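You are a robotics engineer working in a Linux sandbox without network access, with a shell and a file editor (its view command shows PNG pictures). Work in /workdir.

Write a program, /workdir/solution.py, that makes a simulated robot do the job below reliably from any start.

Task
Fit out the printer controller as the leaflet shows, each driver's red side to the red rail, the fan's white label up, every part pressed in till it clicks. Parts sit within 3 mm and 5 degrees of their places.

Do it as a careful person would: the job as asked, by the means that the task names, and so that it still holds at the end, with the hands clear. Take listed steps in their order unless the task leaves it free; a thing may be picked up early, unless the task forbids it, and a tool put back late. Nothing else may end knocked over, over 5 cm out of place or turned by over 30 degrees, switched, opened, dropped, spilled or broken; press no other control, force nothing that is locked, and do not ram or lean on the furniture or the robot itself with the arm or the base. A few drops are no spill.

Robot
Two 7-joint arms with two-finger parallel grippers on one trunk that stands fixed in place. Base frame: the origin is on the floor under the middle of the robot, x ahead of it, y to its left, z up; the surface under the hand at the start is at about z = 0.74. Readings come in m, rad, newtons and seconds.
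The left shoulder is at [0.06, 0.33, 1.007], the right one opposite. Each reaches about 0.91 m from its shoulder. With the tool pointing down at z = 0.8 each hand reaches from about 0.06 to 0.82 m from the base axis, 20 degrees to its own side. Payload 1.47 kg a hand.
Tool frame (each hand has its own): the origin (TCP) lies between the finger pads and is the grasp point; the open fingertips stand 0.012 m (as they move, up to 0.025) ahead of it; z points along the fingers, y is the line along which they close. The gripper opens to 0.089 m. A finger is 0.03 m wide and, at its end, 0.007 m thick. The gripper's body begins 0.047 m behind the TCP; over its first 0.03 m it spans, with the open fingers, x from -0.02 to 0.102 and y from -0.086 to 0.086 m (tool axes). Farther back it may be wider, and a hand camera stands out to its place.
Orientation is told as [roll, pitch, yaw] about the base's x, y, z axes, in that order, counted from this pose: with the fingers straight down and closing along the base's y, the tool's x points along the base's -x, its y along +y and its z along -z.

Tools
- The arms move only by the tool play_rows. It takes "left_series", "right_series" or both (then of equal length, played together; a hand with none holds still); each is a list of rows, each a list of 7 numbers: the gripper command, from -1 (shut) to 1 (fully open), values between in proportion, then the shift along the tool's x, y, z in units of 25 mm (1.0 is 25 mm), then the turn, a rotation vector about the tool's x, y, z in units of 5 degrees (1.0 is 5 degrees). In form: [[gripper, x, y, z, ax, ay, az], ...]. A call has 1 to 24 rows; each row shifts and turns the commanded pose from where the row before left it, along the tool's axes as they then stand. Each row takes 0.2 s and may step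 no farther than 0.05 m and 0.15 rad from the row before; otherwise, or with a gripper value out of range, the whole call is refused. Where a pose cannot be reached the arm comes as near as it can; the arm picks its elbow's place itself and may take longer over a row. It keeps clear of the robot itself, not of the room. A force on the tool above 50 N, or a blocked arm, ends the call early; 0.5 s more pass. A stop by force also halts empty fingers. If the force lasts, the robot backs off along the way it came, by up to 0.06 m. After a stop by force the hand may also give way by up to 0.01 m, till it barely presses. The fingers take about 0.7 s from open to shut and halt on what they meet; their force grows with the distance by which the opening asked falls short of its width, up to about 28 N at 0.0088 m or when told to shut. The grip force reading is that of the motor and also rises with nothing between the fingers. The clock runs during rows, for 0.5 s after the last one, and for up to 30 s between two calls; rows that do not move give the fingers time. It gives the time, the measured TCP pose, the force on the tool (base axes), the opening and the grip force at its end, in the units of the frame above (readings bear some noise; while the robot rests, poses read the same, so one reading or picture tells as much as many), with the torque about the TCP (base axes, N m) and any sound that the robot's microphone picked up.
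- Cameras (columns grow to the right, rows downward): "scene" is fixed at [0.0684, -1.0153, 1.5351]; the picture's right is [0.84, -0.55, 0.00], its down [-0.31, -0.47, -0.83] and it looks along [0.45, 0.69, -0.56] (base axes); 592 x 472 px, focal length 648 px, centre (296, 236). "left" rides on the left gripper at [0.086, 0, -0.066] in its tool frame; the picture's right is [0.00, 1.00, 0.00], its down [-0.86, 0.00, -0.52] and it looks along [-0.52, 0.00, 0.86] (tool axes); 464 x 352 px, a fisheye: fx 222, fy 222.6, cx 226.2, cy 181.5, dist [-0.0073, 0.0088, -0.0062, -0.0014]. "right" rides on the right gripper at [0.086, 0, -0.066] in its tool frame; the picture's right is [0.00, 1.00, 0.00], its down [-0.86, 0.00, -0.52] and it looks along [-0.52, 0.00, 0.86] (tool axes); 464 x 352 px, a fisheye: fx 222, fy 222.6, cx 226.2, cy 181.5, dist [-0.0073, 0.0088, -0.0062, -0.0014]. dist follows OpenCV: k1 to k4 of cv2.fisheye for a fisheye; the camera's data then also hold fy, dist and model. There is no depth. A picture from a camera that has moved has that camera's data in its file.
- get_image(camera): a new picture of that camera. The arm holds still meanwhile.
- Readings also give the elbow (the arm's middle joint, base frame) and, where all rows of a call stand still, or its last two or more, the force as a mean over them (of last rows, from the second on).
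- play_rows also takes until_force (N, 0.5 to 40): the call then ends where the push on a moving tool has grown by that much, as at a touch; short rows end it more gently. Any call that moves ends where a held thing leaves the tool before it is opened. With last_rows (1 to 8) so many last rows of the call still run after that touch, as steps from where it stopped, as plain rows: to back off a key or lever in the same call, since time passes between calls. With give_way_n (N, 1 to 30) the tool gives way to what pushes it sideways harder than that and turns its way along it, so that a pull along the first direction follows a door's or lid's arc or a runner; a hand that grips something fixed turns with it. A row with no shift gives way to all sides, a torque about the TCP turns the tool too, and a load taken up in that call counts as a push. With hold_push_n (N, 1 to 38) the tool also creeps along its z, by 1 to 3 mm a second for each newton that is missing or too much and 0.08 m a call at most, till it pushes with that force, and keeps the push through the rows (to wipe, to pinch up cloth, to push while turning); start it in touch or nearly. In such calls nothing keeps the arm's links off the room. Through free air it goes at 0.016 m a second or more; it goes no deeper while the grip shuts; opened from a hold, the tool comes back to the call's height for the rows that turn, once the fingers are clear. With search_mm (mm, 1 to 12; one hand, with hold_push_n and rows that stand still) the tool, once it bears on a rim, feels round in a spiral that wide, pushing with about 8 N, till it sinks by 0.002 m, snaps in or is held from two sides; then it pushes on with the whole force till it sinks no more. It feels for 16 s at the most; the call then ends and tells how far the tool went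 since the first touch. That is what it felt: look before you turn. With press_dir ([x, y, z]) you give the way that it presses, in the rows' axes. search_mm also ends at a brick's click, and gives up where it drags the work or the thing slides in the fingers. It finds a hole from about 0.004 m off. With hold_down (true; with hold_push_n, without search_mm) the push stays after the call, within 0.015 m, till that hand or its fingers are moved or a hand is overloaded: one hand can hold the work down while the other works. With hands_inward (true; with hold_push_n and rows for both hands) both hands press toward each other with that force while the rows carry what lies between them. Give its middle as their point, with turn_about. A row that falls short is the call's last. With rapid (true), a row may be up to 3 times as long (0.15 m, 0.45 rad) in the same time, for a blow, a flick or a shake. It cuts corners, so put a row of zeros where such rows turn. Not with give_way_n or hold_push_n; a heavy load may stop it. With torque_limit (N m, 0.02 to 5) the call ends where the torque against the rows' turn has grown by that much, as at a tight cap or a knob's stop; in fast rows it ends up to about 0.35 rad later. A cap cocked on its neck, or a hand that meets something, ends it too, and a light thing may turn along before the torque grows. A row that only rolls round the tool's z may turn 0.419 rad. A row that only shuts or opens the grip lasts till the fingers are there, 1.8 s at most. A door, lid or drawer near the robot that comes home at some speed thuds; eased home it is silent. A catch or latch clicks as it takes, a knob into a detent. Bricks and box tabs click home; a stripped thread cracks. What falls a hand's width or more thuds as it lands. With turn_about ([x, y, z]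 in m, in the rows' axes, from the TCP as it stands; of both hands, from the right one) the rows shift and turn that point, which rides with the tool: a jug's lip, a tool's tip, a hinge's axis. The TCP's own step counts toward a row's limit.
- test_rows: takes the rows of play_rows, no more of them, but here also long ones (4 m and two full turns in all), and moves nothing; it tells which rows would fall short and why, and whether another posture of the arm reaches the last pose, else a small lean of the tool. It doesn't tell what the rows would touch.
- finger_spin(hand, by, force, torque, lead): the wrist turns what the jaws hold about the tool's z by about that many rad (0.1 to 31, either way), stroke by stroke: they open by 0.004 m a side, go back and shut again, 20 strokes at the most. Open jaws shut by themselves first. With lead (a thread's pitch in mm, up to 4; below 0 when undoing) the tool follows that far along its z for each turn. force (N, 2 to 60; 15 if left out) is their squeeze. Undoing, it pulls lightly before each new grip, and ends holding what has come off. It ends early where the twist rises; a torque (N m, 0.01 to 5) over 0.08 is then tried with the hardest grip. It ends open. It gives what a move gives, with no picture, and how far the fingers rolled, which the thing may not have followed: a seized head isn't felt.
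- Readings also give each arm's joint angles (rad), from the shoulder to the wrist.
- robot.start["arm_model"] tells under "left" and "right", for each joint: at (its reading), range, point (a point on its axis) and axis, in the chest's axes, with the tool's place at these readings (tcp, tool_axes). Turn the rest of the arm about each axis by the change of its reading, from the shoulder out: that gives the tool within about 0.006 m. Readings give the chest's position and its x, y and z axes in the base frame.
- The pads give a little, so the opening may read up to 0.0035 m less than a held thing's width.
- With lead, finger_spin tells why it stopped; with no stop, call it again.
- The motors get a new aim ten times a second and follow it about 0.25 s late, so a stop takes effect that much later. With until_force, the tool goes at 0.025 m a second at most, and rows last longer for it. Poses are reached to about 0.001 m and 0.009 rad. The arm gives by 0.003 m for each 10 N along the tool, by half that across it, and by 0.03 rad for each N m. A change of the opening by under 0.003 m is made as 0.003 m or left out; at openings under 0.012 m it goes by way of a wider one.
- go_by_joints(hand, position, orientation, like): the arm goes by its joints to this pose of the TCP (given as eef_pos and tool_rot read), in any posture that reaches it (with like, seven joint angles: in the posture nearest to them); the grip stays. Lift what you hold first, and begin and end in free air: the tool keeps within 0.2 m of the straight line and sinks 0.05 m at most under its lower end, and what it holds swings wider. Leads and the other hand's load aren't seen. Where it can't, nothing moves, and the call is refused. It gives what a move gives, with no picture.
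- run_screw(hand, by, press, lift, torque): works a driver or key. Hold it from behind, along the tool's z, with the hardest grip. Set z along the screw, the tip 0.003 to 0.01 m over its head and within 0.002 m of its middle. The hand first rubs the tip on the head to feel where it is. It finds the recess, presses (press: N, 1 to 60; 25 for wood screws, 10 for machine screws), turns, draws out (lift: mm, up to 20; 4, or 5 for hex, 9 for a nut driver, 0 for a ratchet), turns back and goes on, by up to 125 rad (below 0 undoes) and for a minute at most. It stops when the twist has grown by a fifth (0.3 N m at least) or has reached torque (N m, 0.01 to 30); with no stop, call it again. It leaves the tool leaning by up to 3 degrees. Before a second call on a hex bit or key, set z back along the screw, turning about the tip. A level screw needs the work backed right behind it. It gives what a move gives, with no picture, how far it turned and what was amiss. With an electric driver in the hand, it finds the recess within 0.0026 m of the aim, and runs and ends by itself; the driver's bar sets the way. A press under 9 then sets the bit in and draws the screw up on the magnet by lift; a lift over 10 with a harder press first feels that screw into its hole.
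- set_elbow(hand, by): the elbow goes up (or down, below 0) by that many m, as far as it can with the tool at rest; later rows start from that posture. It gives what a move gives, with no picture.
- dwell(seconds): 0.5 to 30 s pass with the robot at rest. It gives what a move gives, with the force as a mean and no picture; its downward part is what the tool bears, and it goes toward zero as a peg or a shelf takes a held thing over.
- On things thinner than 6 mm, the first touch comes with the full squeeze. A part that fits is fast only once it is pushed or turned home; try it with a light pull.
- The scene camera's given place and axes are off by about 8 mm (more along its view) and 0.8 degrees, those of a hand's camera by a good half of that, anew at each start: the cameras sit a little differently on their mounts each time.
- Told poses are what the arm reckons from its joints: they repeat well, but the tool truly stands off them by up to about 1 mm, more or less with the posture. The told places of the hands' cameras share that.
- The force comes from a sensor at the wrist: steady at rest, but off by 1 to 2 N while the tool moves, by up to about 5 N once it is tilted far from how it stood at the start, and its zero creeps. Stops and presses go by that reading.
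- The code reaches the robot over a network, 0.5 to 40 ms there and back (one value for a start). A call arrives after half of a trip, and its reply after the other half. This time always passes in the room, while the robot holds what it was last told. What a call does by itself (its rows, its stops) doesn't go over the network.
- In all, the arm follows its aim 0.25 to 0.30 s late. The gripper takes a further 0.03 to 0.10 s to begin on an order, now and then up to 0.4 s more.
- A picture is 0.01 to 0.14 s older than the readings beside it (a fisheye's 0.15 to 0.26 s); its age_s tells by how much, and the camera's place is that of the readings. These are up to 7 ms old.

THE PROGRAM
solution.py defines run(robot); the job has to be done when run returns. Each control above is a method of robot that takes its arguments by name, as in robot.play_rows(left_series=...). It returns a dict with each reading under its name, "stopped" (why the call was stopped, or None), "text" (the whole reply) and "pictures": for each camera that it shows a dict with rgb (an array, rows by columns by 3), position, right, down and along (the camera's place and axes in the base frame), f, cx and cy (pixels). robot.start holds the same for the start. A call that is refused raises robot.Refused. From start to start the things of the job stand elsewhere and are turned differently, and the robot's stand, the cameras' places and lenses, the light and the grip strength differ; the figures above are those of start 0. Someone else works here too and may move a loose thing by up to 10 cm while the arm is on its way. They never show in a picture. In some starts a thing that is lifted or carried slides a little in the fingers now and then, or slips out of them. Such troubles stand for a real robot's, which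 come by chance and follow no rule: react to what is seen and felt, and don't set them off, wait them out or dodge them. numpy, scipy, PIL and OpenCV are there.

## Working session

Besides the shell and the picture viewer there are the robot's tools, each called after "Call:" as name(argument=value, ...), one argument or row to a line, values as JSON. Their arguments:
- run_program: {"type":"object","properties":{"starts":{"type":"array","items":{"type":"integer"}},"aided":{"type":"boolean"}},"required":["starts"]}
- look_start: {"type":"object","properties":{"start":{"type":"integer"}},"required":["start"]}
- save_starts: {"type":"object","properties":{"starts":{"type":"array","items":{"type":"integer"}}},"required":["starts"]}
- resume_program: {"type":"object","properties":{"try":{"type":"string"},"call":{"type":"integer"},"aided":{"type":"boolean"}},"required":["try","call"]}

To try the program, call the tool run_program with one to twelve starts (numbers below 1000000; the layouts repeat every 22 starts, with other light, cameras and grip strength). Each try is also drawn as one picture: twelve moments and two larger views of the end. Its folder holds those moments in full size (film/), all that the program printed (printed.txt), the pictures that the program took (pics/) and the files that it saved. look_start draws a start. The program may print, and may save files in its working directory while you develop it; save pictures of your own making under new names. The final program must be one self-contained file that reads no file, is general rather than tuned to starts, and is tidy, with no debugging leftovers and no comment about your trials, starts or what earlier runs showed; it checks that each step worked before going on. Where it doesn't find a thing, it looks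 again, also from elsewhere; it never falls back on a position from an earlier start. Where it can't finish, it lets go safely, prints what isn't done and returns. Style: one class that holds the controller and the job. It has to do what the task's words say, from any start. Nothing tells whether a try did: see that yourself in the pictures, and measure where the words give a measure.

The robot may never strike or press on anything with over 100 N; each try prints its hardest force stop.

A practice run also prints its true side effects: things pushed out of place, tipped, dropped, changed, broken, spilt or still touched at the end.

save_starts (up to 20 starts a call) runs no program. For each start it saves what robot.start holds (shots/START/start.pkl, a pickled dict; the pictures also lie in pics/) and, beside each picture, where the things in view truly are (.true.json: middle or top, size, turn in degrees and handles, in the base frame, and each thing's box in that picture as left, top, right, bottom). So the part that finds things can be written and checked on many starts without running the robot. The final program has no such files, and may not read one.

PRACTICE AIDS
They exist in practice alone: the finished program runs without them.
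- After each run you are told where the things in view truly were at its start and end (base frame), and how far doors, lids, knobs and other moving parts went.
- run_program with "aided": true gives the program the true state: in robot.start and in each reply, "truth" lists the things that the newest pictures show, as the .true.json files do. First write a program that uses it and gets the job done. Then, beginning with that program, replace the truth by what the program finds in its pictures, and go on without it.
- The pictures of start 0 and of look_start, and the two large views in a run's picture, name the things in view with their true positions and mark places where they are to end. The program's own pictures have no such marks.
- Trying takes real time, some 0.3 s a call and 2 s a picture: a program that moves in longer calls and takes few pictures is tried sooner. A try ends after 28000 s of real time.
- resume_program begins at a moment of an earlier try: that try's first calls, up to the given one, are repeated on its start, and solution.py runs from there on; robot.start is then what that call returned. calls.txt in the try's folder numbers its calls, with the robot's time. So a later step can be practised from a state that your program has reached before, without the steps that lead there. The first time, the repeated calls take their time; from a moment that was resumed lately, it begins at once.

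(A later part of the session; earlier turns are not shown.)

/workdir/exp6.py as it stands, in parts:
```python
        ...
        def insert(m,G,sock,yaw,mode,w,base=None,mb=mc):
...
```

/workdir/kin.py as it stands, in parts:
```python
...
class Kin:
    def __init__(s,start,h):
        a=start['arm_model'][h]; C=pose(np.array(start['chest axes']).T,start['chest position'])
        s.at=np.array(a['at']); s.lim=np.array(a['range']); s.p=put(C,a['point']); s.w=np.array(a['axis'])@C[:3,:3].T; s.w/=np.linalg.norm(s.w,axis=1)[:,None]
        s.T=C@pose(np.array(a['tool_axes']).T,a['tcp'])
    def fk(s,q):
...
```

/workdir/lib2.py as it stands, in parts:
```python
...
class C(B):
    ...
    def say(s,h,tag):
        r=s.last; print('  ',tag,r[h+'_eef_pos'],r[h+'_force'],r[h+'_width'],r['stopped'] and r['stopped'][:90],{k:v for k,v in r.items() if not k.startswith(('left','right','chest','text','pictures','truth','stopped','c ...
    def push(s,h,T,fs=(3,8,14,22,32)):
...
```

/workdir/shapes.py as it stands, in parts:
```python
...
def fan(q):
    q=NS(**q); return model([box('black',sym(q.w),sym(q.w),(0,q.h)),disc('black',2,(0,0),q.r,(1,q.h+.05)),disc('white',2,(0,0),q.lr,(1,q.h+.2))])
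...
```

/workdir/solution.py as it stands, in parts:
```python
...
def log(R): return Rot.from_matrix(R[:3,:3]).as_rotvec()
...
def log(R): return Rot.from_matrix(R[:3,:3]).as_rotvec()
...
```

```bash
mkdir -p /workdir/src; cd /workdir
cat > src/a_geometry.py <<'E'
"""Fits out the printer controller: drivers, plugs, fuses, wifi module, lid and fan.

Things are found by matching drawn models of the kit against the hand cameras' pictures. A planner
chains grasps that stand each part up and bring it to its socket, where it is pressed till it clicks.
Poses are 4 x 4 matrices in metres; the shapes of the kit and the hand are given in millimetres.
"""
import itertools
from types import SimpleNamespace as Record

import cv2
import numpy as np
from scipy.spatial.transform import Rotation

MM = 1e-3
DEG = np.pi / 180
X, Y, Z = np.eye(3)
DOWN = np.diag([-1., 1., -1.])
SIDE = {'left': 1, 'right': -1}


# ---------------------------------------------------------------- poses

def rot(vector):
    vector = np.asarray(vector, float)
    return Rotation.from_rotvec(vector.reshape(-1, 3)).as_matrix().reshape(vector.shape + (3,))


def rotvec(T):
    return Rotation.from_matrix(T[..., :3, :3].reshape(-1, 3, 3)).as_rotvec().reshape(T.shape[:-2] + (3,))


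def pose(rotation=np.eye(3), position=(0, 0, 0)):
    T = np.zeros(np.broadcast_shapes(np.shape(rotation)[:-2], np.shape(position)[:-1]) + (4, 4))
    T[..., :3, :3], T[..., :3, 3], T[..., 3, 3] = rotation, position, 1
    return T


def inv(T):
    return np.linalg.inv(T)


def norm(vector):
    return np.linalg.norm(vector, axis=-1)


def put(T, points):
    return np.asarray(points) @ T[:3, :3].T + T[:3, 3]


def twist(x):
    return pose(rot(x[3:]), x[:3])


def untwist(T):
    return np.concatenate([T[..., :3, 3], rotvec(T)], -1)


def turned(angle):
    return pose(rot(np.multiply.outer(angle, Z)))


def shifted(T, offset):
    return pose(T[..., :3, :3], T[..., :3, 3] + offset)


def raised(T, height):
    return shifted(T, np.multiply.outer(height, Z))


def aligning(a, b):
    """The least rotation that brings direction a to direction b."""
    axis = np.cross(a, b)
    angle = np.arctan2(norm(axis), np.dot(a, b))
    return rot(angle * (axis / norm(axis) if norm(axis) > 1e-9 else X))


def between(A, B, share):
    share = np.asarray(share)[..., None]
    return pose(A[:3, :3] @ rot(share * rotvec(inv(A) @ B)), A[:3, 3] + share * (B - A)[:3, 3])


def tilt(T):
    return np.arccos(np.clip(T[..., 2, 2], -1, 1))


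def lean(tool):
    return np.pi - tilt(tool)


def grid(*axes):
    return np.stack(np.meshgrid(*axes, indexing='ij'), -1).reshape(-1, len(axes))


# ---------------------------------------------------------------- arms

def arm_model(start, hand):
    data = start['arm_model'][hand]
    chest = pose(np.transpose(start['chest axes']), start['chest position'])
    axes = np.array(data['axis']) @ chest[:3, :3].T
    return Record(side=SIDE[hand], at=np.array(data['at']), limits=np.array(data['range']).T,
                  points=put(chest, data['point']), axes=axes / norm(axes)[:, None],
                  tool=chest @ pose(np.transpose(data['tool_axes']), data['tcp']))


def forward(arm, joints):
    """Tool poses and Jacobians (turns weighed as 0.3 m a radian) for rows of joint angles."""
    turns = rot((joints - arm.at)[..., None] * arm.axes)
    links = pose(turns, arm.points - np.einsum('njab,jb->nja', turns, arm.points))
    for j in range(1, 7):
        links[:, j] = links[:, j - 1] @ links[:, j]
    tools = links[:, 6] @ arm.tool
    axes = np.einsum('njab,jb->nja', links[..., :3, :3], arm.axes)
    points = np.einsum('njab,jb->nja', links[..., :3, :3], arm.points) + links[..., :3, 3]
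    jacobian = np.concatenate([np.cross(axes, tools[:, None, :3, 3] - points), .3 * axes], -1)
    return tools, jacobian.transpose(0, 2, 1)


def postures(arm, tools, near=None):
    """Elbow-up joint angles for tool poses, and how awkward each is (infinite when out of reach)."""
    wrist = tools[:, :3, 3] - .27 * tools[:, :3, 2] - arm.points[0]
    azimuth = np.arctan2(wrist[:, 1], wrist[:, 0])
    joints = np.tile([0, .3, 0, 1.6, 0, 1.3, 0.], (len(tools), 1))
    joints[:, 0] = np.clip(-arm.side * azimuth, -1.6, 1.6)
    roll = rotvec(inv(forward(arm, joints)[0]) @ tools)
    joints[:, 6] = roll @ (arm.axes[6] @ arm.tool[:3, :3])
    if near is not None:
        joints[:] = near
    for step in range(22):
        reached, jacobian = forward(arm, joints)
        error = np.c_[(tools - reached)[:, :3, 3], .3 * rotvec(tools @ inv(reached))]
        square = jacobian @ jacobian.transpose(0, 2, 1)
        wish = -joints * [0, 0, .4, 0, 0, 0, 0] * (step < 16)
        rest = error[..., None] - jacobian @ wish[..., None]
        change = wish + (jacobian.transpose(0, 2, 1) @ np.linalg.solve(square + 1e-4 * np.eye(6), rest))[..., 0]
        change /= np.maximum(1, abs(change).max(1, keepdims=True) / .5)
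        joints = np.clip(joints + change, *(arm.limits + [[.1], [-.1]]))
    room = np.minimum(joints - arm.limits[0], arm.limits[1] - joints).min(1)
    agility = np.sqrt(abs(np.linalg.eigvalsh(square)[:, 0]))
    cost = (.03 / np.maximum(agility, 1e-3)) ** 2 + 2 * np.maximum(0, .45 - room) + .05 * abs(joints[:, 4])
    body = wrist + arm.points[0]
    free = (norm(body[:, :2]) > .24) & (norm(wrist[:, :2]) > .2) & (body[:, 0] > .1) & (body[:, 1] * arm.side > -.3)
    return joints, np.where((norm(error) < .3 * MM) & (agility > .025) & (joints[:, 3] > .2) & free, cost, np.inf)

E
cat > src/b_shapes.py <<'E'

# ---------------------------------------------------------------- shapes of the kit and the hand

def span(length, middle=0):
    return middle - length / 2, middle + length / 2


def box(material, x, y, z, cuts=(), solid=True):
    """A box, less what lies beyond the planes in cuts (normal, point). Paint is not solid."""
    low, high = np.sort([x, y, z], 1).T
    planes = [np.c_[np.r_[np.eye(3), -np.eye(3)], np.r_[high, -low]]]
    planes += [[np.r_[normal, np.dot(normal, point)] / norm(normal)] for normal, point in cuts]
    return Record(material=material, planes=np.vstack(planes) * [1, 1, 1, MM], low=low * MM, high=high * MM, solid=solid)


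def disc(material, axis, middle, radius, extent, solid=False):
    spans = [span(2 * radius, c) for c in middle]
    spans.insert(axis, extent)
    normals = [np.insert([np.cos(a), np.sin(a)], axis, 0) for a in DEG * np.array([30, 60, 120, 150, 210, 240, 300, 330])]
    return box(material, *spans, [(n, np.insert(np.array(middle, float), axis, 0) + radius * n) for n in normals], solid)


def frame(material, middle, inner, wall, z, bevel=0, rail=None):
    """Four walls round an opening; rail is the material of the wall on the -x side."""
    (x, y), (a, b), walls = middle, np.divide(inner, 2), []
    for s in (-1, 1):
        cut_x = [((-s, 0, 1), (x + s * a, 0, z[1] - bevel))] if bevel else []
        cut_y = [((0, -s, 1), (0, y + s * b, z[1] - bevel))] if bevel else []
        walls += [box(rail if rail and s < 0 else material, (x + s * a, x + s * (a + wall)), span(2 * (b + wall), y), z, cut_x),
                  box(material, span(2 * (a + bevel), x), (y + s * b, y + s * (b + wall)), z, cut_y)]
    return walls


def model(solids):
    low, high = np.array([s.low for s in solids]), np.array([s.high for s in solids])
    counts = [len(s.planes) for s in solids]
    hard = np.array([s.solid for s in solids])
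    corners = (low[:, None] + grid(*[(0, 1)] * 3) * (high - low)[:, None])[hard]
    return Record(planes=np.vstack([s.planes for s in solids]), first=np.r_[0, np.cumsum(counts)],
                  materials=np.repeat([s.material for s in solids], counts), corners=corners,
                  points=low[:, None] + grid(*[(0, .5, 1)] * 3) * (high - low)[:, None],
                  middle=(low[hard].min(0) + high[hard].max(0)) / 2, size=high[hard].max(0) - low[hard].min(0))


DRIVER_SOCKETS = [(-52 + 26 * i, 25) for i in range(5)]
PLUG_SOCKETS = [(-60 + 27 * i, -27) for i in range(3)]
FUSE_SOCKETS = [(24, -29), (57, -29)]
WIFI_SOCKET = (52, -3)
PLUG_HOLDERS = [(130 + 40 * i, 35) for i in range(3)]
FUSE_HOLDERS = [(-135, -105), (-180, -105)]
WIFI_HOLDER = (-235, -105)
BOARD = (660, 280, 12)
CASE_RIM = 9.9
LID_TOP = 28


def case_model():
    solids = frame('grey', (0, 0), (164.3, 104.4), 1.9, (-10.5, CASE_RIM))
    solids += [box('grey', span(166), span(106), (-10.5, -8.5)), box('pcb', span(154.3), span(94.3), (-1.6, 0)),
               box('black', span(13.5, -5), span(13.5, -7), (0, 1.7))]
    solids += [disc('silver', 2, (-62 + 11 * i, -6), 3.1, (0, 5.2), True) for i in range(4)]
    solids += frame('white', WIFI_SOCKET, (20.6, 2.4), 3.1, (0, 7.9), 1.2)
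    for (x, y), colour in zip(DRIVER_SOCKETS, ['blue'] * 3 + ['yellow'] * 2):
        solids += frame('black', (x, y), (13.6, 19.2), 3.05, (0, 8), 1.4, 'red')
        solids.append(box(colour, span(19.3, x), span(6.3, 8.85), (0, .1), solid=False))
    for x, y in PLUG_SOCKETS:
        solids += frame('green', (x, y), (14.3, 8.3), 3.2, (0, 8.9), 1.3)
        solids.append(box('pcb', span(14.3, x), span(8.3, y), (0, .1), solid=False))
    for (x, y), colour in zip(FUSE_SOCKETS, ('red', 'blue')):
        solids += frame('black', (x, y), (15.1, 2.3), 3.05, (0, 7.8), 1.2)
        solids += [box(colour, span(21, x), span(6.4, -40.2), (0, .1), solid=False),
                   box('black', span(15.1, x), span(2.3, y), (0, .1), solid=False)]
    return model(solids)


def board_model():
    length, width, height = BOARD
    solids = [box('wood', span(length), span(width), (-height, 0))]
    for places, inner in ((PLUG_HOLDERS, (15.3, 9.3)), (FUSE_HOLDERS, (15.9, 3.3)), ([WIFI_HOLDER], (21.9, 3.4))):
        for place in places:
            solids += frame('grey', place, inner, 3.2, (0, 8), .8)
    return model(solids)


def driver_model(colour):
    return model([box('pins', span(13.2), span(18.8), (0, 5.9)), box(colour, span(15.1), span(20.6), (5.65, 8.9)),
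                  box('red', (-8.2, -4.5), span(20.7), (5.45, 9.4)), box('black', (4.5, 8.2), span(20.7), (5.45, 9.4)),
                  box(colour, span(10.7), span(13.9), (5.9, 22.3))])


def plug_model():
    solids = [box('green', span(13.8), span(7.85), (0, 9.2)), box('green', span(17.3), span(12.7), (8.2, 22.6))]
    for s in (-1, 1):
        solids += [disc('dark', 1, (s * 4.05, 15.9), 2, span(16)),
                   box('dark', span(4.3, s * 4.1), span(4.2), (21.6, 22.7), solid=False)]
    return model(solids)


def fuse_model(colour):
    return model([box('silver', span(14.4), span(1.8), (0, 7.3)), box(colour, span(18.8), span(4.8), (6.3, 18.8))])


def wifi_model():
    return model([box('black', span(20), span(2), (0, 11.9)), box('purple', span(24.4), span(1.8), (10, 28)),
                  box('silver', span(16.2), span(5.2), (13.5, 21.2)), box('black', span(24.4), span(4.8), (7.6, 11.9))])


def lid_model():
    solids = [box('orange', span(168), span(108), (0, LID_TOP)), box('orange', span(160), span(100), (-6, 0)),
              disc('dark', 2, (0, 0), 16.4, (27, 28.1))]
    solids += frame('orange', (0, 0), (40.8, 40.8), 3, (27, 38), 1)
    solids += [box('dark', span(1.5, s * (40 + 7 * i)), span(60), (27, 28.1), solid=False) for s in (-1, 1) for i in range(6)]
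    return model(solids)


def fan_model():
    return model([box('black', span(40), span(40), (0, 19.9)), disc('black', 2, (0, 0), 17.9, (1, 19.95)),
                  disc('white', 2, (0, 0), 7.7, (1, 20.1))])


def tip_reach(width):
    """How far the fingertips stand ahead of the TCP at an opening (mm)."""
    return np.sqrt(55 ** 2 - ((width - 17) / 2) ** 2) - 29.9


def finger_model(width):
    tip, a, solids = tip_reach(width), width / 2, []
    for s in (-1, 1):
        for half, y, z in ((14.7, (a, a + 2.2), (tip - 39.2, tip - 1.6)), (15.5, (a + 2.2, a + 7.2), (tip - 40.2, tip))):
            bevels = [((k, 0, 1), (k * (half - 2.4), 0, z[1])) for k in (-1, 1)]
            solids.append(box('black', span(2 * half), np.multiply(s, y), z, bevels))
        solids += [box('black', span(15.2), (s * (a + 6), s * (a + 14)), (tip - 50, tip - 12)),
                   disc('black', 0, (s * (a + 10.9), tip - 46.3), 5.15, span(27.9))]
    return model(solids)


def shell(boxes, step):
    """Points on the faces of boxes (mm)."""
    points = []
    for spans in boxes:
        low, high = np.sort(spans, 1).T
        inside = grid(*[np.linspace(a, b, int(np.ceil((b - a) / step)) + 1) for a, b in zip(low, high)])
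        points.append(inside[(np.isclose(inside, low) | np.isclose(inside, high)).any(1)])
    return np.vstack(points) * MM


def hand_outline(width, opening):
    """Points on the fingers, as they sweep from opening to width, and on the rest of the hand."""
    tip, a, b = tip_reach(width), width / 2, opening / 2
    fingers = [(span(30), (s * (a + 1), s * (b + 7.2)), (tip - 24, tip)) for s in (-1, 1)]
    fingers += [(span(15.2), (s * (b + 10), s * (b + 14)), (tip - 24, tip - 12)) for s in (-1, 1)]
    body = [(span(24), (s * (a + 4), s * (b + 12)), (tip - 42, tip - 26)) for s in (-1, 1)]
    body += [(span(30), span(2 * b + 44), (-47, tip - 44)), (span(40), span(2 * b + 84), (-77, -44)),
             (span(76), span(104), (-130, -68)), ((-58, -35), span(32), (-120, -83)), ((35, 109), span(44), (-105, -60))]
    return shell(fingers, 4.5), np.r_[shell(body, 15), shell([(span(100), span(110), (-320, -130))], 50)]


def kind(shape, colour, rests, turns=2, sockets=(), holders=(), slack=None):
    """rests: the directions that may point up on a flat top; turns: the order of its symmetry;
    slack: the tilt from which it falls upright, if it stands by itself."""
    return Record(model=shape, colour=colour, rests=[np.divide(up, norm(up)) for up in rests], turns=turns,
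                  sockets=sockets, holders=holders, slack=slack)


DRIVER_RESTS = [Z, (1, 0, -.225), (-1, 0, -.225), (0, 1, -.265), (0, -1, -.265), -Z]
KINDS = {
    'case': kind(case_model(), 'pcb', [Z], 1),
    'blue driver': kind(driver_model('blue'), 'blue', DRIVER_RESTS, 1, DRIVER_SOCKETS[:3], slack=18),
    'yellow driver': kind(driver_model('yellow'), 'yellow', DRIVER_RESTS, 1, DRIVER_SOCKETS[3:], slack=18),
    'plug': kind(plug_model(), 'green', [Z, Y, X, -Z], 2, PLUG_SOCKETS, slack=6),
    'red fuse': kind(fuse_model('red'), 'red', [Y, X, -Z], 2, FUSE_SOCKETS[:1], FUSE_HOLDERS),
    'blue fuse': kind(fuse_model('blue'), 'blue', [Y, X, -Z], 2, FUSE_SOCKETS[1:], FUSE_HOLDERS),
    'wifi module': kind(wifi_model(), 'purple', [Y, X], 2, [WIFI_SOCKET], [WIFI_HOLDER]),
    'lid': kind(lid_model(), 'orange', [Z], 2, [(0, 0)], slack=0),
    'fan': kind(fan_model(), 'black', [Z, X, -Z], 4, [(0, 0)], slack=0),
}


def resting(shape, rotation, place):
    """Poses in which the shape's middle lies over place and its lowest corner at place's height."""
    offset = rotation @ shape.middle
    offset[..., 2] = (rotation[..., 2, :] @ shape.corners.reshape(-1, 3).T).min(-1)
    return pose(rotation, place - offset)

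E
cat > /tmp/t.py <<'E'
import pickle,time
exec(open('src/a_geometry.py').read()+open('src/b_shapes.py').read())
np.set_printoptions(suppress=True,linewidth=170,precision=2)
st=pickle.load(open('shots/5/start.pkl','rb'))
print([len(a) for a in hand_outline(20,30)])
for h in SIDE:
    arm=arm_model(st,h); s=SIDE[h]
    print(h,forward(arm,np.array([st[h+'_joint angles']]))[0][0,:3,3],st[h+'_eef_pos'],forward(arm,np.array([[.5,.3,0,1.6,0,1.3,0]]))[0][0])
    for p in([.37,.24*s,.77],[.6,0,.79],[.72,.1*s,.79],[.75,.33*s,.79]):
      for t in(-35,0,55):
        T=turned(np.arange(0,360,30)*DEG*s)@pose(rot([0,t*DEG,0])@DOWN); T=shifted(T,p); t0=time.time(); q,c=postures(arm,T); print(p,t,c,'%.3f'%(time.time()-t0))
T=np.tile(T,(30,1,1)); t0=time.time(); postures(arm,T); print(time.time()-t0)
E
export OMP_NUM_THREADS=1 OPENBLAS_NUM_THREADS=1; python3 /tmp/t.py
```

```text
[408, 596]
left [0.38 0.09 1.08] [0.381, 0.0888, 1.0838] [[ 0.88 -0.48 -0.05  0.54]
 [-0.48 -0.88  0.03  0.07]
 [-0.06 -0.   -1.    0.98]
 [ 0.    0.    0.    1.  ]]
[0.37, 0.24, 0.77] -35 [ inf 0.55 0.14 0.08 0.06 0.05 0.05 0.06 0.08 0.15 0.57  inf] 0.006
[0.37, 0.24, 0.77] 0 [0.65 0.28 0.28 0.27 0.27 0.27 0.27 0.27 0.27 0.27 0.27 0.73] 0.006
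[0.37, 0.24, 0.77] 55 [ inf 0.64 0.49 0.54 0.8   inf  inf  inf 0.53 0.49 0.66  inf] 0.006
[0.6, 0, 0.79] -35 [0.28 0.13 0.16  inf  inf  inf  inf 1.02 0.15 0.13 0.32 0.92] 0.006
[0.6, 0, 0.79] 0 [0.1  0.1  0.1  0.1  0.1  0.1  0.1  0.11 0.1  0.1  0.18  inf] 0.006
[0.6, 0, 0.79] 55 [ inf  inf 0.19 0.14 0.24 0.1  0.23 0.14 0.21  inf  inf  inf] 0.006
[0.72, 0.1, 0.79] -35 [0.23 0.15 0.25  inf  inf  inf  inf  inf  inf 0.18 0.16 0.18] 0.006
[0.72, 0.1, 0.79] 0 [0.72 0.32 0.32 0.32 0.32 0.32 0.32 0.32 0.32 0.32 0.32 1.02] 0.006
[0.72, 0.1, 0.79] 55 [ inf  inf  inf 0.19 0.19 0.15 0.13 0.16 0.31  inf  inf  inf] 0.006
[0.75, 0.33, 0.79] -35 [0.86 0.21 0.14 0.43  inf  inf  inf  inf  inf 0.43 0.14 0.21] 0.006
[0.75, 0.33, 0.79] 0 [ inf 0.27 0.24 0.24 0.24 0.24 0.24 0.24 0.24 0.24 0.24 0.27] 0.006
[0.75, 0.33, 0.79] 55 [ inf  inf  inf  inf 0.15 0.27 0.11 0.27 0.15  inf  inf  inf] 0.006
right [ 0.48 -0.31  1.  ] [0.4827, -0.3153, 1.0006] [[ 0.88  0.48 -0.05  0.54]
 [ 0.48 -0.88 -0.03 -0.07]
 [-0.06  0.   -1.    0.98]
 [ 0.    0.    0.    1.  ]]
[0.37, -0.24, 0.77] -35 [ inf 0.55 0.14 0.08 0.06 0.05 0.05 0.06 0.08 0.15 0.57  inf] 0.006
[0.37, -0.24, 0.77] 0 [0.65 0.27 0.27 0.27 0.27 0.27 0.27 0.27 0.27 0.27 0.27 0.73] 0.006
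[0.37, -0.24, 0.77] 55 [ inf 0.64 0.49 0.54 0.8   inf  inf  inf 0.53 0.49 0.66  inf] 0.006
[0.6, 0, 0.79] -35 [0.28 0.13 0.16  inf  inf  inf  inf 1.02 0.15 0.13 0.32 0.92] 0.006
[0.6, 0, 0.79] 0 [0.1  0.1  0.1  0.1  0.1  0.1  0.1  0.1  0.1  0.1  0.18  inf] 0.006
[0.6, 0, 0.79] 55 [ inf  inf 0.19 0.14 0.24 0.1  0.23 0.14 0.21  inf  inf  inf] 0.006
[0.72, -0.1, 0.79] -35 [0.23 0.15 0.25  inf  inf  inf  inf  inf  inf 0.18 0.16 0.18] 0.006
[0.72, -0.1, 0.79] 0 [0.73 0.32 0.32 0.32 0.32 0.32 0.32 0.32 0.32 0.32 0.32 1.02] 0.006
[0.72, -0.1, 0.79] 55 [ inf  inf  inf 0.19 0.19 0.15 0.13 0.16 0.31  inf  inf  inf] 0.006
[0.75, -0.33, 0.79] -35 [0.86 0.21 0.14 0.43  inf  inf  inf  inf  inf 0.43 0.14 0.21] 0.006
[0.75, -0.33, 0.79] 0 [ inf 0.27 0.24 0.24 0.24 0.24 0.24 0.24 0.24 0.24 0.24 0.27] 0.006
[0.75, -0.33, 0.79] 55 [ inf  inf  inf  inf 0.15 0.27 0.11 0.27 0.15  inf  inf  inf] 0.006
0.05683493614196777
```

```bash
cd /workdir; cat > src/c_vision.py <<'E'

# ---------------------------------------------------------------- drawing models into fisheye pictures

def distorted(lens, angle):
    square, k = np.minimum(angle * angle, 2.2), lens.dist
    return 1 + square * (k[0] + square * (k[1] + square * (k[2] + square * k[3])))


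def project(lens, points):
    radius = np.hypot(points[..., 0], points[..., 1]) + 1e-12
    angle = np.arctan2(radius, points[..., 2])
    return lens.centre + lens.focal * points[..., :2] * (angle * distorted(lens, angle) / radius)[..., None]


def unproject(lens, pixels):
    flat = (pixels - lens.centre) / lens.focal
    radius = angle = norm(flat) + 1e-12
    for _ in range(6):
        angle = radius / distorted(lens, angle)
    return np.concatenate([flat * (np.sin(angle) / radius)[..., None], np.cos(angle)[..., None]], -1)


def lens_model(picture):
    """The lens, with the ray of each pixel and of four scattered samples in each pixel."""
    lens = Record(centre=np.array([picture['cx'], picture['cy']]), focal=np.array([picture['f'], picture['fy']]),
                  dist=picture['dist'], size=np.array(picture['rgb'].shape[1::-1]), rays={})
    for fine in (1, 2):
        pixels = np.mgrid[:lens.size[0] * fine, :lens.size[1] * fine].T + .5
        pixels += np.random.default_rng(0).uniform(-.5, .5, pixels.shape) * (fine - 1)
        lens.rays[fine] = np.ascontiguousarray(unproject(lens, pixels / fine - .5).transpose(2, 0, 1), np.float32)
    return lens


def window(lens, points, margin):
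    pixels = project(lens, points).reshape(-1, 2)
    return np.clip(np.r_[pixels.min(0) - margin, pixels.max(0) + margin + 2], 0, np.tile(lens.size, 2)).astype(int)


def crop(image, area):
    return image[area[1]:area[3], area[0]:area[2]]


def render(lens, items, area, fine=1):
    """For (shape, pose in the camera) items: each sample's face number (0: none) and inverse distance."""
    x0, y0, x1, y1 = area * fine
    rays = lens.rays[fine][:, y0:y1, x0:x1]
    near, faces, base = np.zeros(rays.shape[1:], np.float32), np.zeros(rays.shape[1:], np.int32), 1
    for shape, T in items:
        normals = shape.planes[:, :3] @ T[:3, :3].T
        offsets = shape.planes[:, 3] + normals @ T[:3, 3]
        planes = (normals / offsets[:, None]).astype(np.float32)
        pixels = (project(lens, put(T, shape.points)) + .5) * fine - [x0, y0]
        low, high = pixels.min(1), pixels.max(1)
        pad = 1 + .03 * (high - low).max(1, keepdims=True)
        bounds = np.clip(np.c_[low - pad, high + pad + 1], 0, [x1 - x0, y1 - y0] * 2).astype(int)
        for i in np.flatnonzero((bounds[:, 2:] > bounds[:, :2]).all(1)):
            a, b, c, d = bounds[i]
            ids = np.arange(shape.first[i], shape.first[i + 1])
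            front = offsets[ids] < 0
            if front.any():
                crossing = (planes[ids] @ rays[:, b:d, a:c].reshape(3, -1)).reshape(-1, d - b, c - a)
                entry = crossing[front].min(0)
                hit = (entry > crossing[~front].max(0)) & (entry > near[b:d, a:c])
                near[b:d, a:c][hit] = entry[hit]
                faces[b:d, a:c][hit] = base + ids[front][crossing[front][:, hit].argmin(0)]
        base += len(shape.planes)
    return faces, near


def blur(image, sigma):
    return cv2.GaussianBlur(image, (0, 0), sigma, borderType=cv2.BORDER_REPLICATE)


def band(image, sigma):
    return blur(image, sigma) - blur(image, 3 * sigma + 1.5)


def halve(image):
    return cv2.resize(image, None, fx=.5, fy=.5, interpolation=cv2.INTER_AREA)


def paint(seen, faces):
    """The picture redrawn with one colour for each face, on a smooth backdrop."""
    flat = faces.ravel()
    count = np.maximum(np.bincount(flat), 1)[:, None]
    free = halve((faces == 0).astype(np.float32))
    weight = (blur(free, .8) ** 6 + 1e-9)[..., None]
    backdrop = (blur(seen * weight, 2) + .01 * blur(seen * weight, 6)) / (blur(weight, 2) + .01 * blur(weight, 6))[..., None]
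    colours, missing = 0, seen
    for _ in range(3):
        samples = cv2.resize(missing, None, fx=2, fy=2, interpolation=cv2.INTER_NEAREST).reshape(-1, 3)
        colours = np.clip(colours + np.transpose([np.bincount(flat, c) for c in samples.T]) / count, 0, None)
        colours[0] = 0
        drawn = halve(colours.astype(np.float32)[faces]) + backdrop * free[..., None]
        missing = seen - blur(drawn, .6)
    return drawn


def edge_equations(view, items, sigma):
    """Normal equations for the twist of the first item that brings its edges onto those in the picture."""
    lens, (shape, T) = view.lens, items[0]
    area = window(lens, put(T, shape.points), 6 + 2 * sigma)
    if min(area[2:] - area[:2]) < 8:
        return np.zeros((6, 6)), np.zeros(6)
    seen = crop(view.image, area)
    faces, near = render(lens, items, area, 2)
    drawn = band(paint(seen, faces), np.hypot(sigma, .5))
    edges = cv2.morphologyEx(faces.astype(np.float32), cv2.MORPH_GRADIENT, np.ones((2, 2))) > 0
    reach = np.ones((2 * int(2 * sigma + 1.6) + 1,) * 2, np.uint8)
    foremost = cv2.dilate(near * edges, reach)[::2, ::2]
    own = cv2.dilate(near * (edges & (faces <= len(shape.planes))), reach)[::2, ::2]
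    v, u = np.nonzero((own > 0) & (own >= foremost))
    residual = (band(seen, sigma) - drawn)[v, u]
    slope = np.stack([cv2.Sobel(drawn, cv2.CV_32F, 1 - k, k, scale=1 / 8)[v, u] for k in (0, 1)], -1)
    steep = np.sqrt((slope ** 2).sum((1, 2)))
    weight = 1 / (1 + (norm(residual) / (.02 + .5 * sigma * steep)) ** 2) / (.03 + steep)
    points = lens.rays[1][:, v + area[1], u + area[0]].T / own[v, u, None]
    flow = np.stack([project(lens, points + 1e-5 * axis) - project(lens, points) for axis in T[:3, :3].T], -1) / 1e-5
    jacobian = -slope @ np.concatenate([flow, np.cross(put(inv(T), points)[:, None], flow)], -1)
    weighted = (jacobian * weight[:, None, None]).reshape(-1, 6)
    return weighted.T @ jacobian.reshape(-1, 6), weighted.T @ residual.ravel()

E
cat > src/e_robot.py <<'E'

# ---------------------------------------------------------------- the robot and the job

TABLE = .74
MAP_CORNER, MAP_SIZE = np.array([.1, -.75]), (1050, 1500)


def cells(points):
    index = np.clip(((points[..., :2] - MAP_CORNER) / MM + .5).astype(int), 0, np.subtract(MAP_SIZE, 1))
    return index[..., 0], index[..., 1]


def clearance(heights, tools, points):
    """For each tool pose, how far the lowest of the points is above the height map."""
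    world = points @ tools[:, :3, :3].transpose(0, 2, 1) + tools[:, None, :3, 3]
    return (world[..., 2] - heights[cells(world)]).min(1)


def widened(heights, margin):
    return cv2.dilate(heights, np.ones((2 * margin + 1,) * 2, np.uint8))


class Fitter:
    def __init__(self, robot):
        self.robot, self.reading = robot, robot.start
        self.arms = {hand: arm_model(robot.start, hand) for hand in SIDE}
        self.lenses = {hand: lens_model(robot.start['pictures'][hand]) for hand in SIDE}
        self.mounts, self.opening, self.parked = {}, {}, set()
        for hand in SIDE:
            picture = robot.start['pictures'][hand]
            camera = pose(np.transpose([picture[key] for key in ('right', 'down', 'along')]), picture['position'])
            self.mounts[hand] = inv(self.tool(hand)) @ camera
            self.opening[hand] = self.width(hand)
        self.ground = np.full(MAP_SIZE, TABLE + .07, np.float32)
        self.load = np.zeros((0, 3))

    # ------------------------------------------------------------ moving

    def tool(self, hand):
        turn = Rotation.from_euler('xyz', self.reading[hand + '_tool_rot']).as_matrix()
        return pose(turn @ DOWN, self.reading[hand + '_eef_pos'])

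    def joints(self, hand):
        return np.array(self.reading[hand + '_joint angles'])

    def width(self, hand):
        return self.reading[hand + '_width'] / MM

    def call(self, control, **arguments):
        self.reading = getattr(self.robot, control)(**arguments)
        return not self.reading['stopped']

    def play(self, hand, steps, **options):
        """Plays twists of the tool as rows; false if the call was stopped."""
        grip = np.clip(self.opening[hand] / 44.5 - 1, -1, 1)
        rows = np.c_[np.full(len(steps), grip), steps / np.repeat([.025, 5 * DEG], 3)].tolist()
        return all(self.call('play_rows', **{hand + '_series': rows[i:i + 24]}, **options) for i in range(0, len(rows), 24))

    def grip(self, hand, opening):
        self.opening[hand] = opening
        self.play(hand, np.zeros((3, 6)))

    def line(self, hand, target, pace=.03, settle=2, **options):
        """Moves the tool straight to target; false if it was stopped on the way."""
        start = self.tool(hand)
        way = untwist(inv(start) @ target)
        count = int(max(norm(way[:3]) / pace, norm(way[3:]) / .12)) + 1
        poses = between(start, target, np.linspace(0, 1, count + 1))
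        return self.play(hand, np.r_[untwist(inv(poses[:-1]) @ poses[1:]), np.zeros((settle, 6))], **options)

    def swing(self, hand, target, joints):
        angles = Rotation.from_matrix(target[:3, :3] @ DOWN).as_euler('xyz')
        try:
            return self.call('go_by_joints', hand=hand, position=target[:3, 3].tolist(), orientation=angles.tolist(),
                             like=joints.tolist())
        except self.robot.Refused as refusal:
            self.note('refused', refusal)
            return False

    def arrived(self, hand, target, within=2 * MM):
        return norm(untwist(inv(self.tool(hand)) @ target) * [1, 1, 1, .08, .08, .08]) < within

    def travel(self, hand, target):
        """Brings the tool to a pose in free air by joints, rising first as far as the way requires."""
        arm, heights = self.arms[hand], widened(self.heights(), 10)
        opening = self.width(hand)
        points = np.r_[(*hand_outline(opening, opening), self.load)]
        ends, share = np.array([self.tool(hand), target]), np.linspace(0, 1, 21)
        lowest = (ends[:, 2, :3] @ points.T).min(1) + ends[:, 2, 3]
        self.parked.discard(hand)
        for level, fold in itertools.product(TABLE + np.array([0, .05, .08, .11, .15]), (0, .4)):
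            first, last = raised(ends, np.maximum(level - lowest, 0))
            start = postures(arm, first[None], self.joints(hand))[0][0] if level > lowest[0] else self.joints(hand)
            (goal,), (cost,) = postures(arm, last[None])
            path = start + np.outer(share, goal - start) + np.outer(1 - abs(2 * share - 1), [0, -fold, 0, 0, 0, 0, 0])
            tools = forward(arm, path)[0]
            margin = .006 + .025 * min(1, abs(goal - start).max()) * np.sin(np.pi * share)
            if np.isfinite(cost) and (clearance(heights, tools, points) > margin).all() and (level > TABLE + .1 or not fold):
                break
        else:
            return False
        self.note('travel', hand, level.round(2), fold, (goal - start).round(1))
        if level > lowest[0] and not self.line(hand, first, settle=0):
            return False
        stray = norm(tools[:, :3, 3] - between(first, last, share)[:, :3, 3]).max()
        if (fold or stray > .12 or tools[:, 2, 3].min() < min(first[2, 3], last[2, 3]) - .035):
            if not self.swing(hand, tools[10], path[10]):
                return False
        return self.swing(hand, last, goal) and self.line(hand, target) and self.arrived(hand, target, 3 * MM)

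    def park(self, hand):
        if hand not in self.parked:
            side = SIDE[hand]
            self.travel(hand, pose(rot(side * 130 * DEG * Z) @ DOWN, [.33, .56 * side, 1.06]))
            self.parked.add(hand)

    def take_up(self, hand):
        """Clears the way for one hand by parking the other."""
        self.park('left' if hand == 'right' else 'right')

    # ------------------------------------------------------------ seeing

    def snap(self, hand):
        picture = self.robot.get_image(camera=hand)['pictures'][hand]
        return Record(hand=hand, lens=self.lenses[hand], image=picture['rgb'].astype(np.float32) / 255,
                      tool=self.tool(hand), fingers=finger_model(self.width(hand)))

    def camera(self, view):
        return view.tool @ self.mounts[view.hand]

    def overview(self):
        """Pictures of the whole work top from above."""
        views = []
        for hand, side in SIDE.items():
            self.take_up(hand)
            for x, y, opening in ((.47, .33, 89), (.7, .3, 55), (.7, .1, 20), (.47, .11, 89)):
                above = pose(rot(np.pi * Z) @ rot(18 * DEG * Y) @ DOWN, [x - .06, side * y - .04, TABLE + .21])
                if self.travel(hand, above):
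                    self.grip(hand, opening)
                    views.append(self.snap(hand))
        return views

    def look(self, point, distance, earlier=(), hands=SIDE):
        """A close picture of a point, from another side than the earlier views; None if there is no way to it."""
        heights, options = widened(self.heights(), 10), []
        angles = grid(np.arange(0, 360, 20), (-15, 0, 15, 30, 45), (-20, 0, 20)) * DEG
        turns = rot(angles[:, :1] * Z) @ rot(angles[:, 1:2] * Y) @ rot(angles[:, 2:] * X) @ DOWN
        for hand, far in itertools.product(hands, (0, .03, .07)):
            mount, opening = self.mounts[hand], self.width(hand)
            tools = pose(turns, point - turns @ put(mount, np.multiply([0, -.12, .993], distance + far)))
            sight = (tools @ mount)[:, :3, 3] - point
            sight /= norm(sight)[:, None]
            line = point + sight[:, None] * np.linspace(.035, .1, 10)[:, None]
            free = (line[..., 2] > heights[cells(line)]).all(1)
            free &= clearance(heights, tools, np.vstack(hand_outline(opening, opening))) > .012
            if not free.any():
                continue
            joints, cost = postures(self.arms[hand], tools[free])
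            cost += .12 * norm(joints - self.joints(hand)) + 15 * far + .3 * (hand in self.parked)
            cost += 3 * (np.arccos(sight[free, 2]) - 25 * DEG) ** 2
            for view in earlier:
                other = self.camera(view)[:3, 3] - point
                cost += 3 * np.maximum(0, 45 * DEG - np.arccos(np.clip(sight[free] @ other / norm(other), -1, 1)))
            options += [(cost[i], hand, tools[free][i]) for i in np.argsort(cost)[:2] if np.isfinite(cost[i])]
        for _, hand, tool in sorted(options, key=lambda option: option[0])[:5]:
            self.take_up(hand)
            if self.travel(hand, tool):
                return self.snap(hand)
        return None

    def heights(self):
        return self.ground

    def note(self, *words):
        pass

E
cat > src/dev_gather.py <<'E'

import pickle,time
np.set_printoptions(suppress=True,linewidth=170,precision=4)
class Dev(Fitter):
    def __init__(s,robot):
        super().__init__(robot); s.log=[]; s.tag='survey'; s.truth={}; s.n=0
    def note(s,*a): print('  ',*a)
    def call(s,control,**k):
        ok=super().call(control,**k); s.n+=1
        if not ok: print('   STOP',control,s.reading['stopped'][:150])
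        return ok
    def snap(s,hand):
        r=s.robot.get_image(camera=hand); p=r['pictures'][hand]
        s.log.append(dict(hand=hand,rgb=p['rgb'],tool=s.tool(hand),width=s.width(hand),tag=s.tag,truth=r.get('truth')))
        for t in r.get('truth') or []: s.truth[(t['name'],tuple(t['centre']))]=t
        return Record(hand=hand,tool=s.tool(hand))
def run(robot):
    f=Dev(robot)
    try:
        f.overview(); th=list(f.truth.values()); print([t['name'] for t in th])
        w=[t for t in th if 'wifi' in t['name']][0]['centre']; bx=w[0]+.105
        f.ground[:]=.753; xs=MAP_CORNER[0]+np.arange(MAP_SIZE[0])*MM
        f.ground=np.maximum(f.ground,np.clip(.76+(xs-bx-.165)*2.2,0,1.03)[:,None]).astype(np.float32)
        for t in th:
            if 'board' in t['name'] or 'leaflet' in t['name']: continue
            r=.11 if 'size' not in t else np.hypot(*t['size'][:2])/2
            m=np.zeros(MAP_SIZE,np.uint8); i,j=cells(np.array(t['centre'])); cv2.circle(m,(int(j),int(i)),int(r/MM),1,-1)
            f.ground[m>0]=np.maximum(f.ground[m>0],t.get('top_z') or t['foot_top_z'][1])
        for hand in SIDE: f.grip(hand,50)
        for t in sorted(th,key=lambda t:-t['centre'][1]):
            n=t['name']
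            if not any(k in n for k in('driver','plug','fuse','wifi','lid','case')): continue
            f.tag=(n,t['centre']); V=[]
            for k in range(2):
                v=f.look(np.array(t['centre']),.2 if 'controller' in n else .135,V)
                if v is None: print('NO VIEW',f.tag)
                else: V.append(v)
        print('calls',f.n,'cpu',time.process_time())
    finally:
        st={k:v for k,v in robot.start.items() if k!='text'}; pickle.dump(dict(start=st,log=f.log),open('log.pkl','wb'))
E
cat src/a_geometry.py src/b_shapes.py src/c_vision.py src/e_robot.py src/dev_gather.py > solution.py
```

```text
(no output)
```

Call:
run_program(
  starts=[110],
  aided=true,
)

```text
start 110: the program ran to its end; ended at 179 s after 147 calls; force stops 0; side effects: none; picture: runs/012_start110/film.png
truly, at the start (base frame, m): controller case middle [0.506, -0.087, 0.759], turned -21.0 degrees; driver module middle [0.741, -0.33, 0.76], turned 149.0 degrees; driver module middle [0.482, -0.32, 0.748], turned -62.0 degrees; driver module middle [0.614, -0.224, 0.76], turned 163.0 degrees; driver module middle [0.462, -0.241, 0.748], turned 35.0 degrees; driver module middle [0.563, -0.375, 0.76], turned -169.0 degrees; terminal plug middle [0.653, -0.437, 0.751], turned -6.0 degrees; terminal plug middle [0.751, -0.383, 0.758], turned 13.0 degrees; terminal plug middle [0.764, -0.257, 0.758], turned -57.0 degrees; flat fuse middle [0.578, 0.012, 0.755], turned 10.0 degrees; flat fuse middle [0.525, 0.09, 0.755], turned -132.0 degrees; wifi module middle [0.554, 0.145, 0.767], turned -90.0 degrees; controller lid middle [0.721, 0.162, 0.774], turned 120.0 degrees; lid fan middle [0.741, -0.061, 0.762], turned -22.0 degrees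; controller kit board middle [0.659, -0.09, 0.75], turned -90.0 degrees
truly, at the end (base frame, m): controller case middle [0.506, -0.087, 0.759], turned -21.0 degrees; driver module middle [0.741, -0.33, 0.76], turned 149.0 degrees; driver module middle [0.482, -0.32, 0.748], turned -62.0 degrees; driver module middle [0.614, -0.224, 0.76], turned 163.0 degrees; driver module middle [0.462, -0.241, 0.748], turned 35.0 degrees; driver module middle [0.563, -0.375, 0.76], turned -169.0 degrees; terminal plug middle [0.653, -0.437, 0.751], turned -6.0 degrees; terminal plug middle [0.751, -0.383, 0.758], turned 13.0 degrees; terminal plug middle [0.764, -0.257, 0.758], turned -57.0 degrees; flat fuse middle [0.578, 0.012, 0.755], turned 10.0 degrees; flat fuse middle [0.525, 0.09, 0.755], turned -132.0 degrees; wifi module middle [0.554, 0.145, 0.767], turned -90.0 degrees; controller lid middle [0.721, 0.162, 0.774], turned 120.0 degrees; lid fan middle [0.741, -0.061, 0.762], turned -22.0 degrees; microfibre cloth middle [0.658, -0.563, 0.76], its own corners [[0.646, -0.548, 0.741], [0.603, -0.633, 0.741], [0.73, -0.577, 0.741], [0.723, -0.46, 0.741]], 22% lying open; controller kit board middle [0.659, -0.09, 0.75], turned -90.0 degrees
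l left 0.74 0 [ 0.4  0.2 -0.  -0.3 -0.1  0.1  0.4]
   travel left 0.74 0 [ 0.2 -0.6 -0.   0.8 -0.1 -0.1  0.3]
   travel left 0.74 0 [-1.4 -0.2 -0.  -0.2  0.3  0.6 -2.5]
   travel right 0.74 0 [ 0.6 -0.2 -0.   0.6  0.1 -0.7  1.4]
   travel right 0.74 0 [ 0.1  0.8  0.  -0.8 -0.1 -0.   0.2]
   travel right 0.74 0 [ 0.4  0.1 -0.1 -0.2 -0.1  0.1  0.4]
   travel right 0.74 0 [ 0.2 -0.7 -0.   0.8 -0.1 -0.   0.3]
['controller case', 'driver module', 'driver module', 'driver module', 'driver module', 'driver module', 'terminal plug', 'terminal plug', 'terminal plug', 'flat fuse', 'flat fuse', 'wifi module', 'controller lid', 'lid fan', 'microfibre cloth', 'controller kit board', 'leaflet']
   travel right 0.74 0 [ 0.2  1.2 -0.  -1.1  0.2 -0.5 -0.1]
   travel right 0.74 0 [-1.4 -1.2  0.   0.7  0.   1.1 -2.2]
   travel left 0.74 0 [ 0.6  1.   0.  -0.4  1.2 -0.5 -0.2]
   travel left 0.85 0 [ 0.2 -0.2  0.   0.1 -0.6  0.2  0.4]
   travel left 0.79 0 [ 0.2  0.   0.  -0.1 -0.5 -0.2 -1.2]
   travel left 0.82 0 [ 0.1 -0.1  0.   0.1  0.  -0.   0.8]
   travel left 0.82 0 [-0.1 -0.1  0.   0.1  0.5  0.   1.3]
   travel left 0.79 0 [ 0.1  0.2  0.  -0.3 -0.   0.1  0.2]
   travel left 0.82 0 [ 0.1  0.1 -0.  -0.1 -0.4  0.  -1. ]
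   travel left 0.74 0 [ 0.   0.3 -0.  -0.3 -0.  -0.4  0.4]
   travel left 0.82 0 [ 0.   0.1  0.  -0.3  0.2  0.3  1.9]
   travel left 0.74 0 [ 0.2 -0.4  0.   0.4 -0.2  0.3  0. ]
   travel left 0.74 0 [ 0.2 -0.1  0.   0.2 -0.4 -0.1 -1. ]
   travel left 0.79 0 [-0.   0.4 -0.1 -0.4  0.  -0.2  0. ]
   travel left 0.82 0 [-0.1  0.1  0.  -0.1  0.6  0.   0.9]
   travel left 0.79 0 [ 0.2 -0.3  0.   0.5 -0.1 -0.3  0.2]
   travel left 0.79 0 [ 0.   0.  -0.  -0.1 -0.6  0.2 -1.6]
   travel left 0.79 0 [-1.7 -1.1 -0.   0.6  0.4  0.7 -1.1]
   travel right 0.74 0 [ 0.8  1.1 -0.  -0.5 -0.2 -0.9  0.4]
   travel right 0.79 0 [-0.  -0.1  0.   0.1  0.7 -0.1  1.1]
   travel right 0.79 0 [-0.1 -0.6  0.   0.8 -0.5  0.2  0.1]
   travel right 0.79 0 [ 0.   0.2  0.  -0.2 -0.   0.   2.5]
   travel right 0.74 0 [-0.   0.5  0.  -0.6 -0.2 -0.2 -0.5]
   travel right 0.82 0 [ 0.1  0.1 -0.  -0.3 -0.3  0.5 -1.1]
   travel right 0.74 0 [-0.2 -0.5  0.   0.7  0.5 -0.2  0.1]
   travel right 0.74 0 [ 0.1 -0.1 -0.   0.2 -0.6 -0.1 -0.8]
   travel right 0.79 0 [-0.   0.4 -0.  -0.5  0.1 -0.2 -0.1]
   travel right 0.82 0 [-0.1  0.1  0.  -0.2  0.8  0.1  0.7]
   travel right 0.82 0 [ 0.1  0.1 -0.  -0.3 -0.6  0.7  0.1]
   travel right 0.79 0 [-0.  -0.2 -0.   0.5 -0.2 -0.7  1.9]
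calls 111 cpu 8.876854349
```

```bash
cd /workdir; cat > sheet.py <<'E'
import pickle,cv2,numpy as np,sys
# sheet.py log out cols scale ids...   (new log format)
L=pickle.load(open(sys.argv[1],'rb'))['log']; c=int(sys.argv[3]); s=float(sys.argv[4]); ims=[]
ids=sum([list(range(int(a.split('-')[0]),int(a.split('-')[-1])+1)) for a in sys.argv[5:]],[])
for i in ids:
    if i>=len(L): break
    im=cv2.resize(np.ascontiguousarray(L[i]['rgb'][...,::-1]),None,fx=s,fy=s,interpolation=cv2.INTER_CUBIC if s>=1 else cv2.INTER_AREA); im=(255*(im/255)**.8).astype(np.uint8)
    cv2.putText(im,'%d %s'%(i,str(L[i]['tag'])[:24]),(3,14),0,.5,(255,0,255),1); ims.append(im)
while len(ims)%c: ims.append(ims[0]*0)
cv2.imwrite(sys.argv[2],np.vstack([np.hstack(ims[i:i+c]) for i in range(0,len(ims),c)]))
E
python3 sheet.py runs/012_start110/log.pkl tmp/a.png 4 1 0-15; python3 -c "
import pickle
L=pickle.load(open('runs/012_start110/log.pkl','rb'))['log']
print({str(t) for l in L for t in l['truth'] if t['name'] in('leaflet','microfibre cloth')})"; du -sh runs/012*; df -h . | tail -1
```

```text
{"{'name': 'microfibre cloth', 'centre': [0.658, -0.563, 0.76], 'corners': [[0.741, -0.588, 0.741], [0.723, -0.46, 0.741], [0.629, -0.473, 0.755], [0.603, -0.633, 0.741]], 'top_z': 0.797, 'own_corners': [[0.646, -0.548, 0.741], [0.603, -0.633, 0.741], [0.73, -0.577, 0.741], [0.723, -0.46, 0.741]], 'lies_open': 0.22}", "{'name': 'leaflet', 'centre': [0.924, -0.09, 0.873], 'size': [0.42, 0.193, 0.265], 'yaw': -90.0, 'tilt': 0, 'foot_top_z': [0.74, 1.005]}"}
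32M	runs/012_start110
/dev/vda        252G  1.7G   80G   3% /
```

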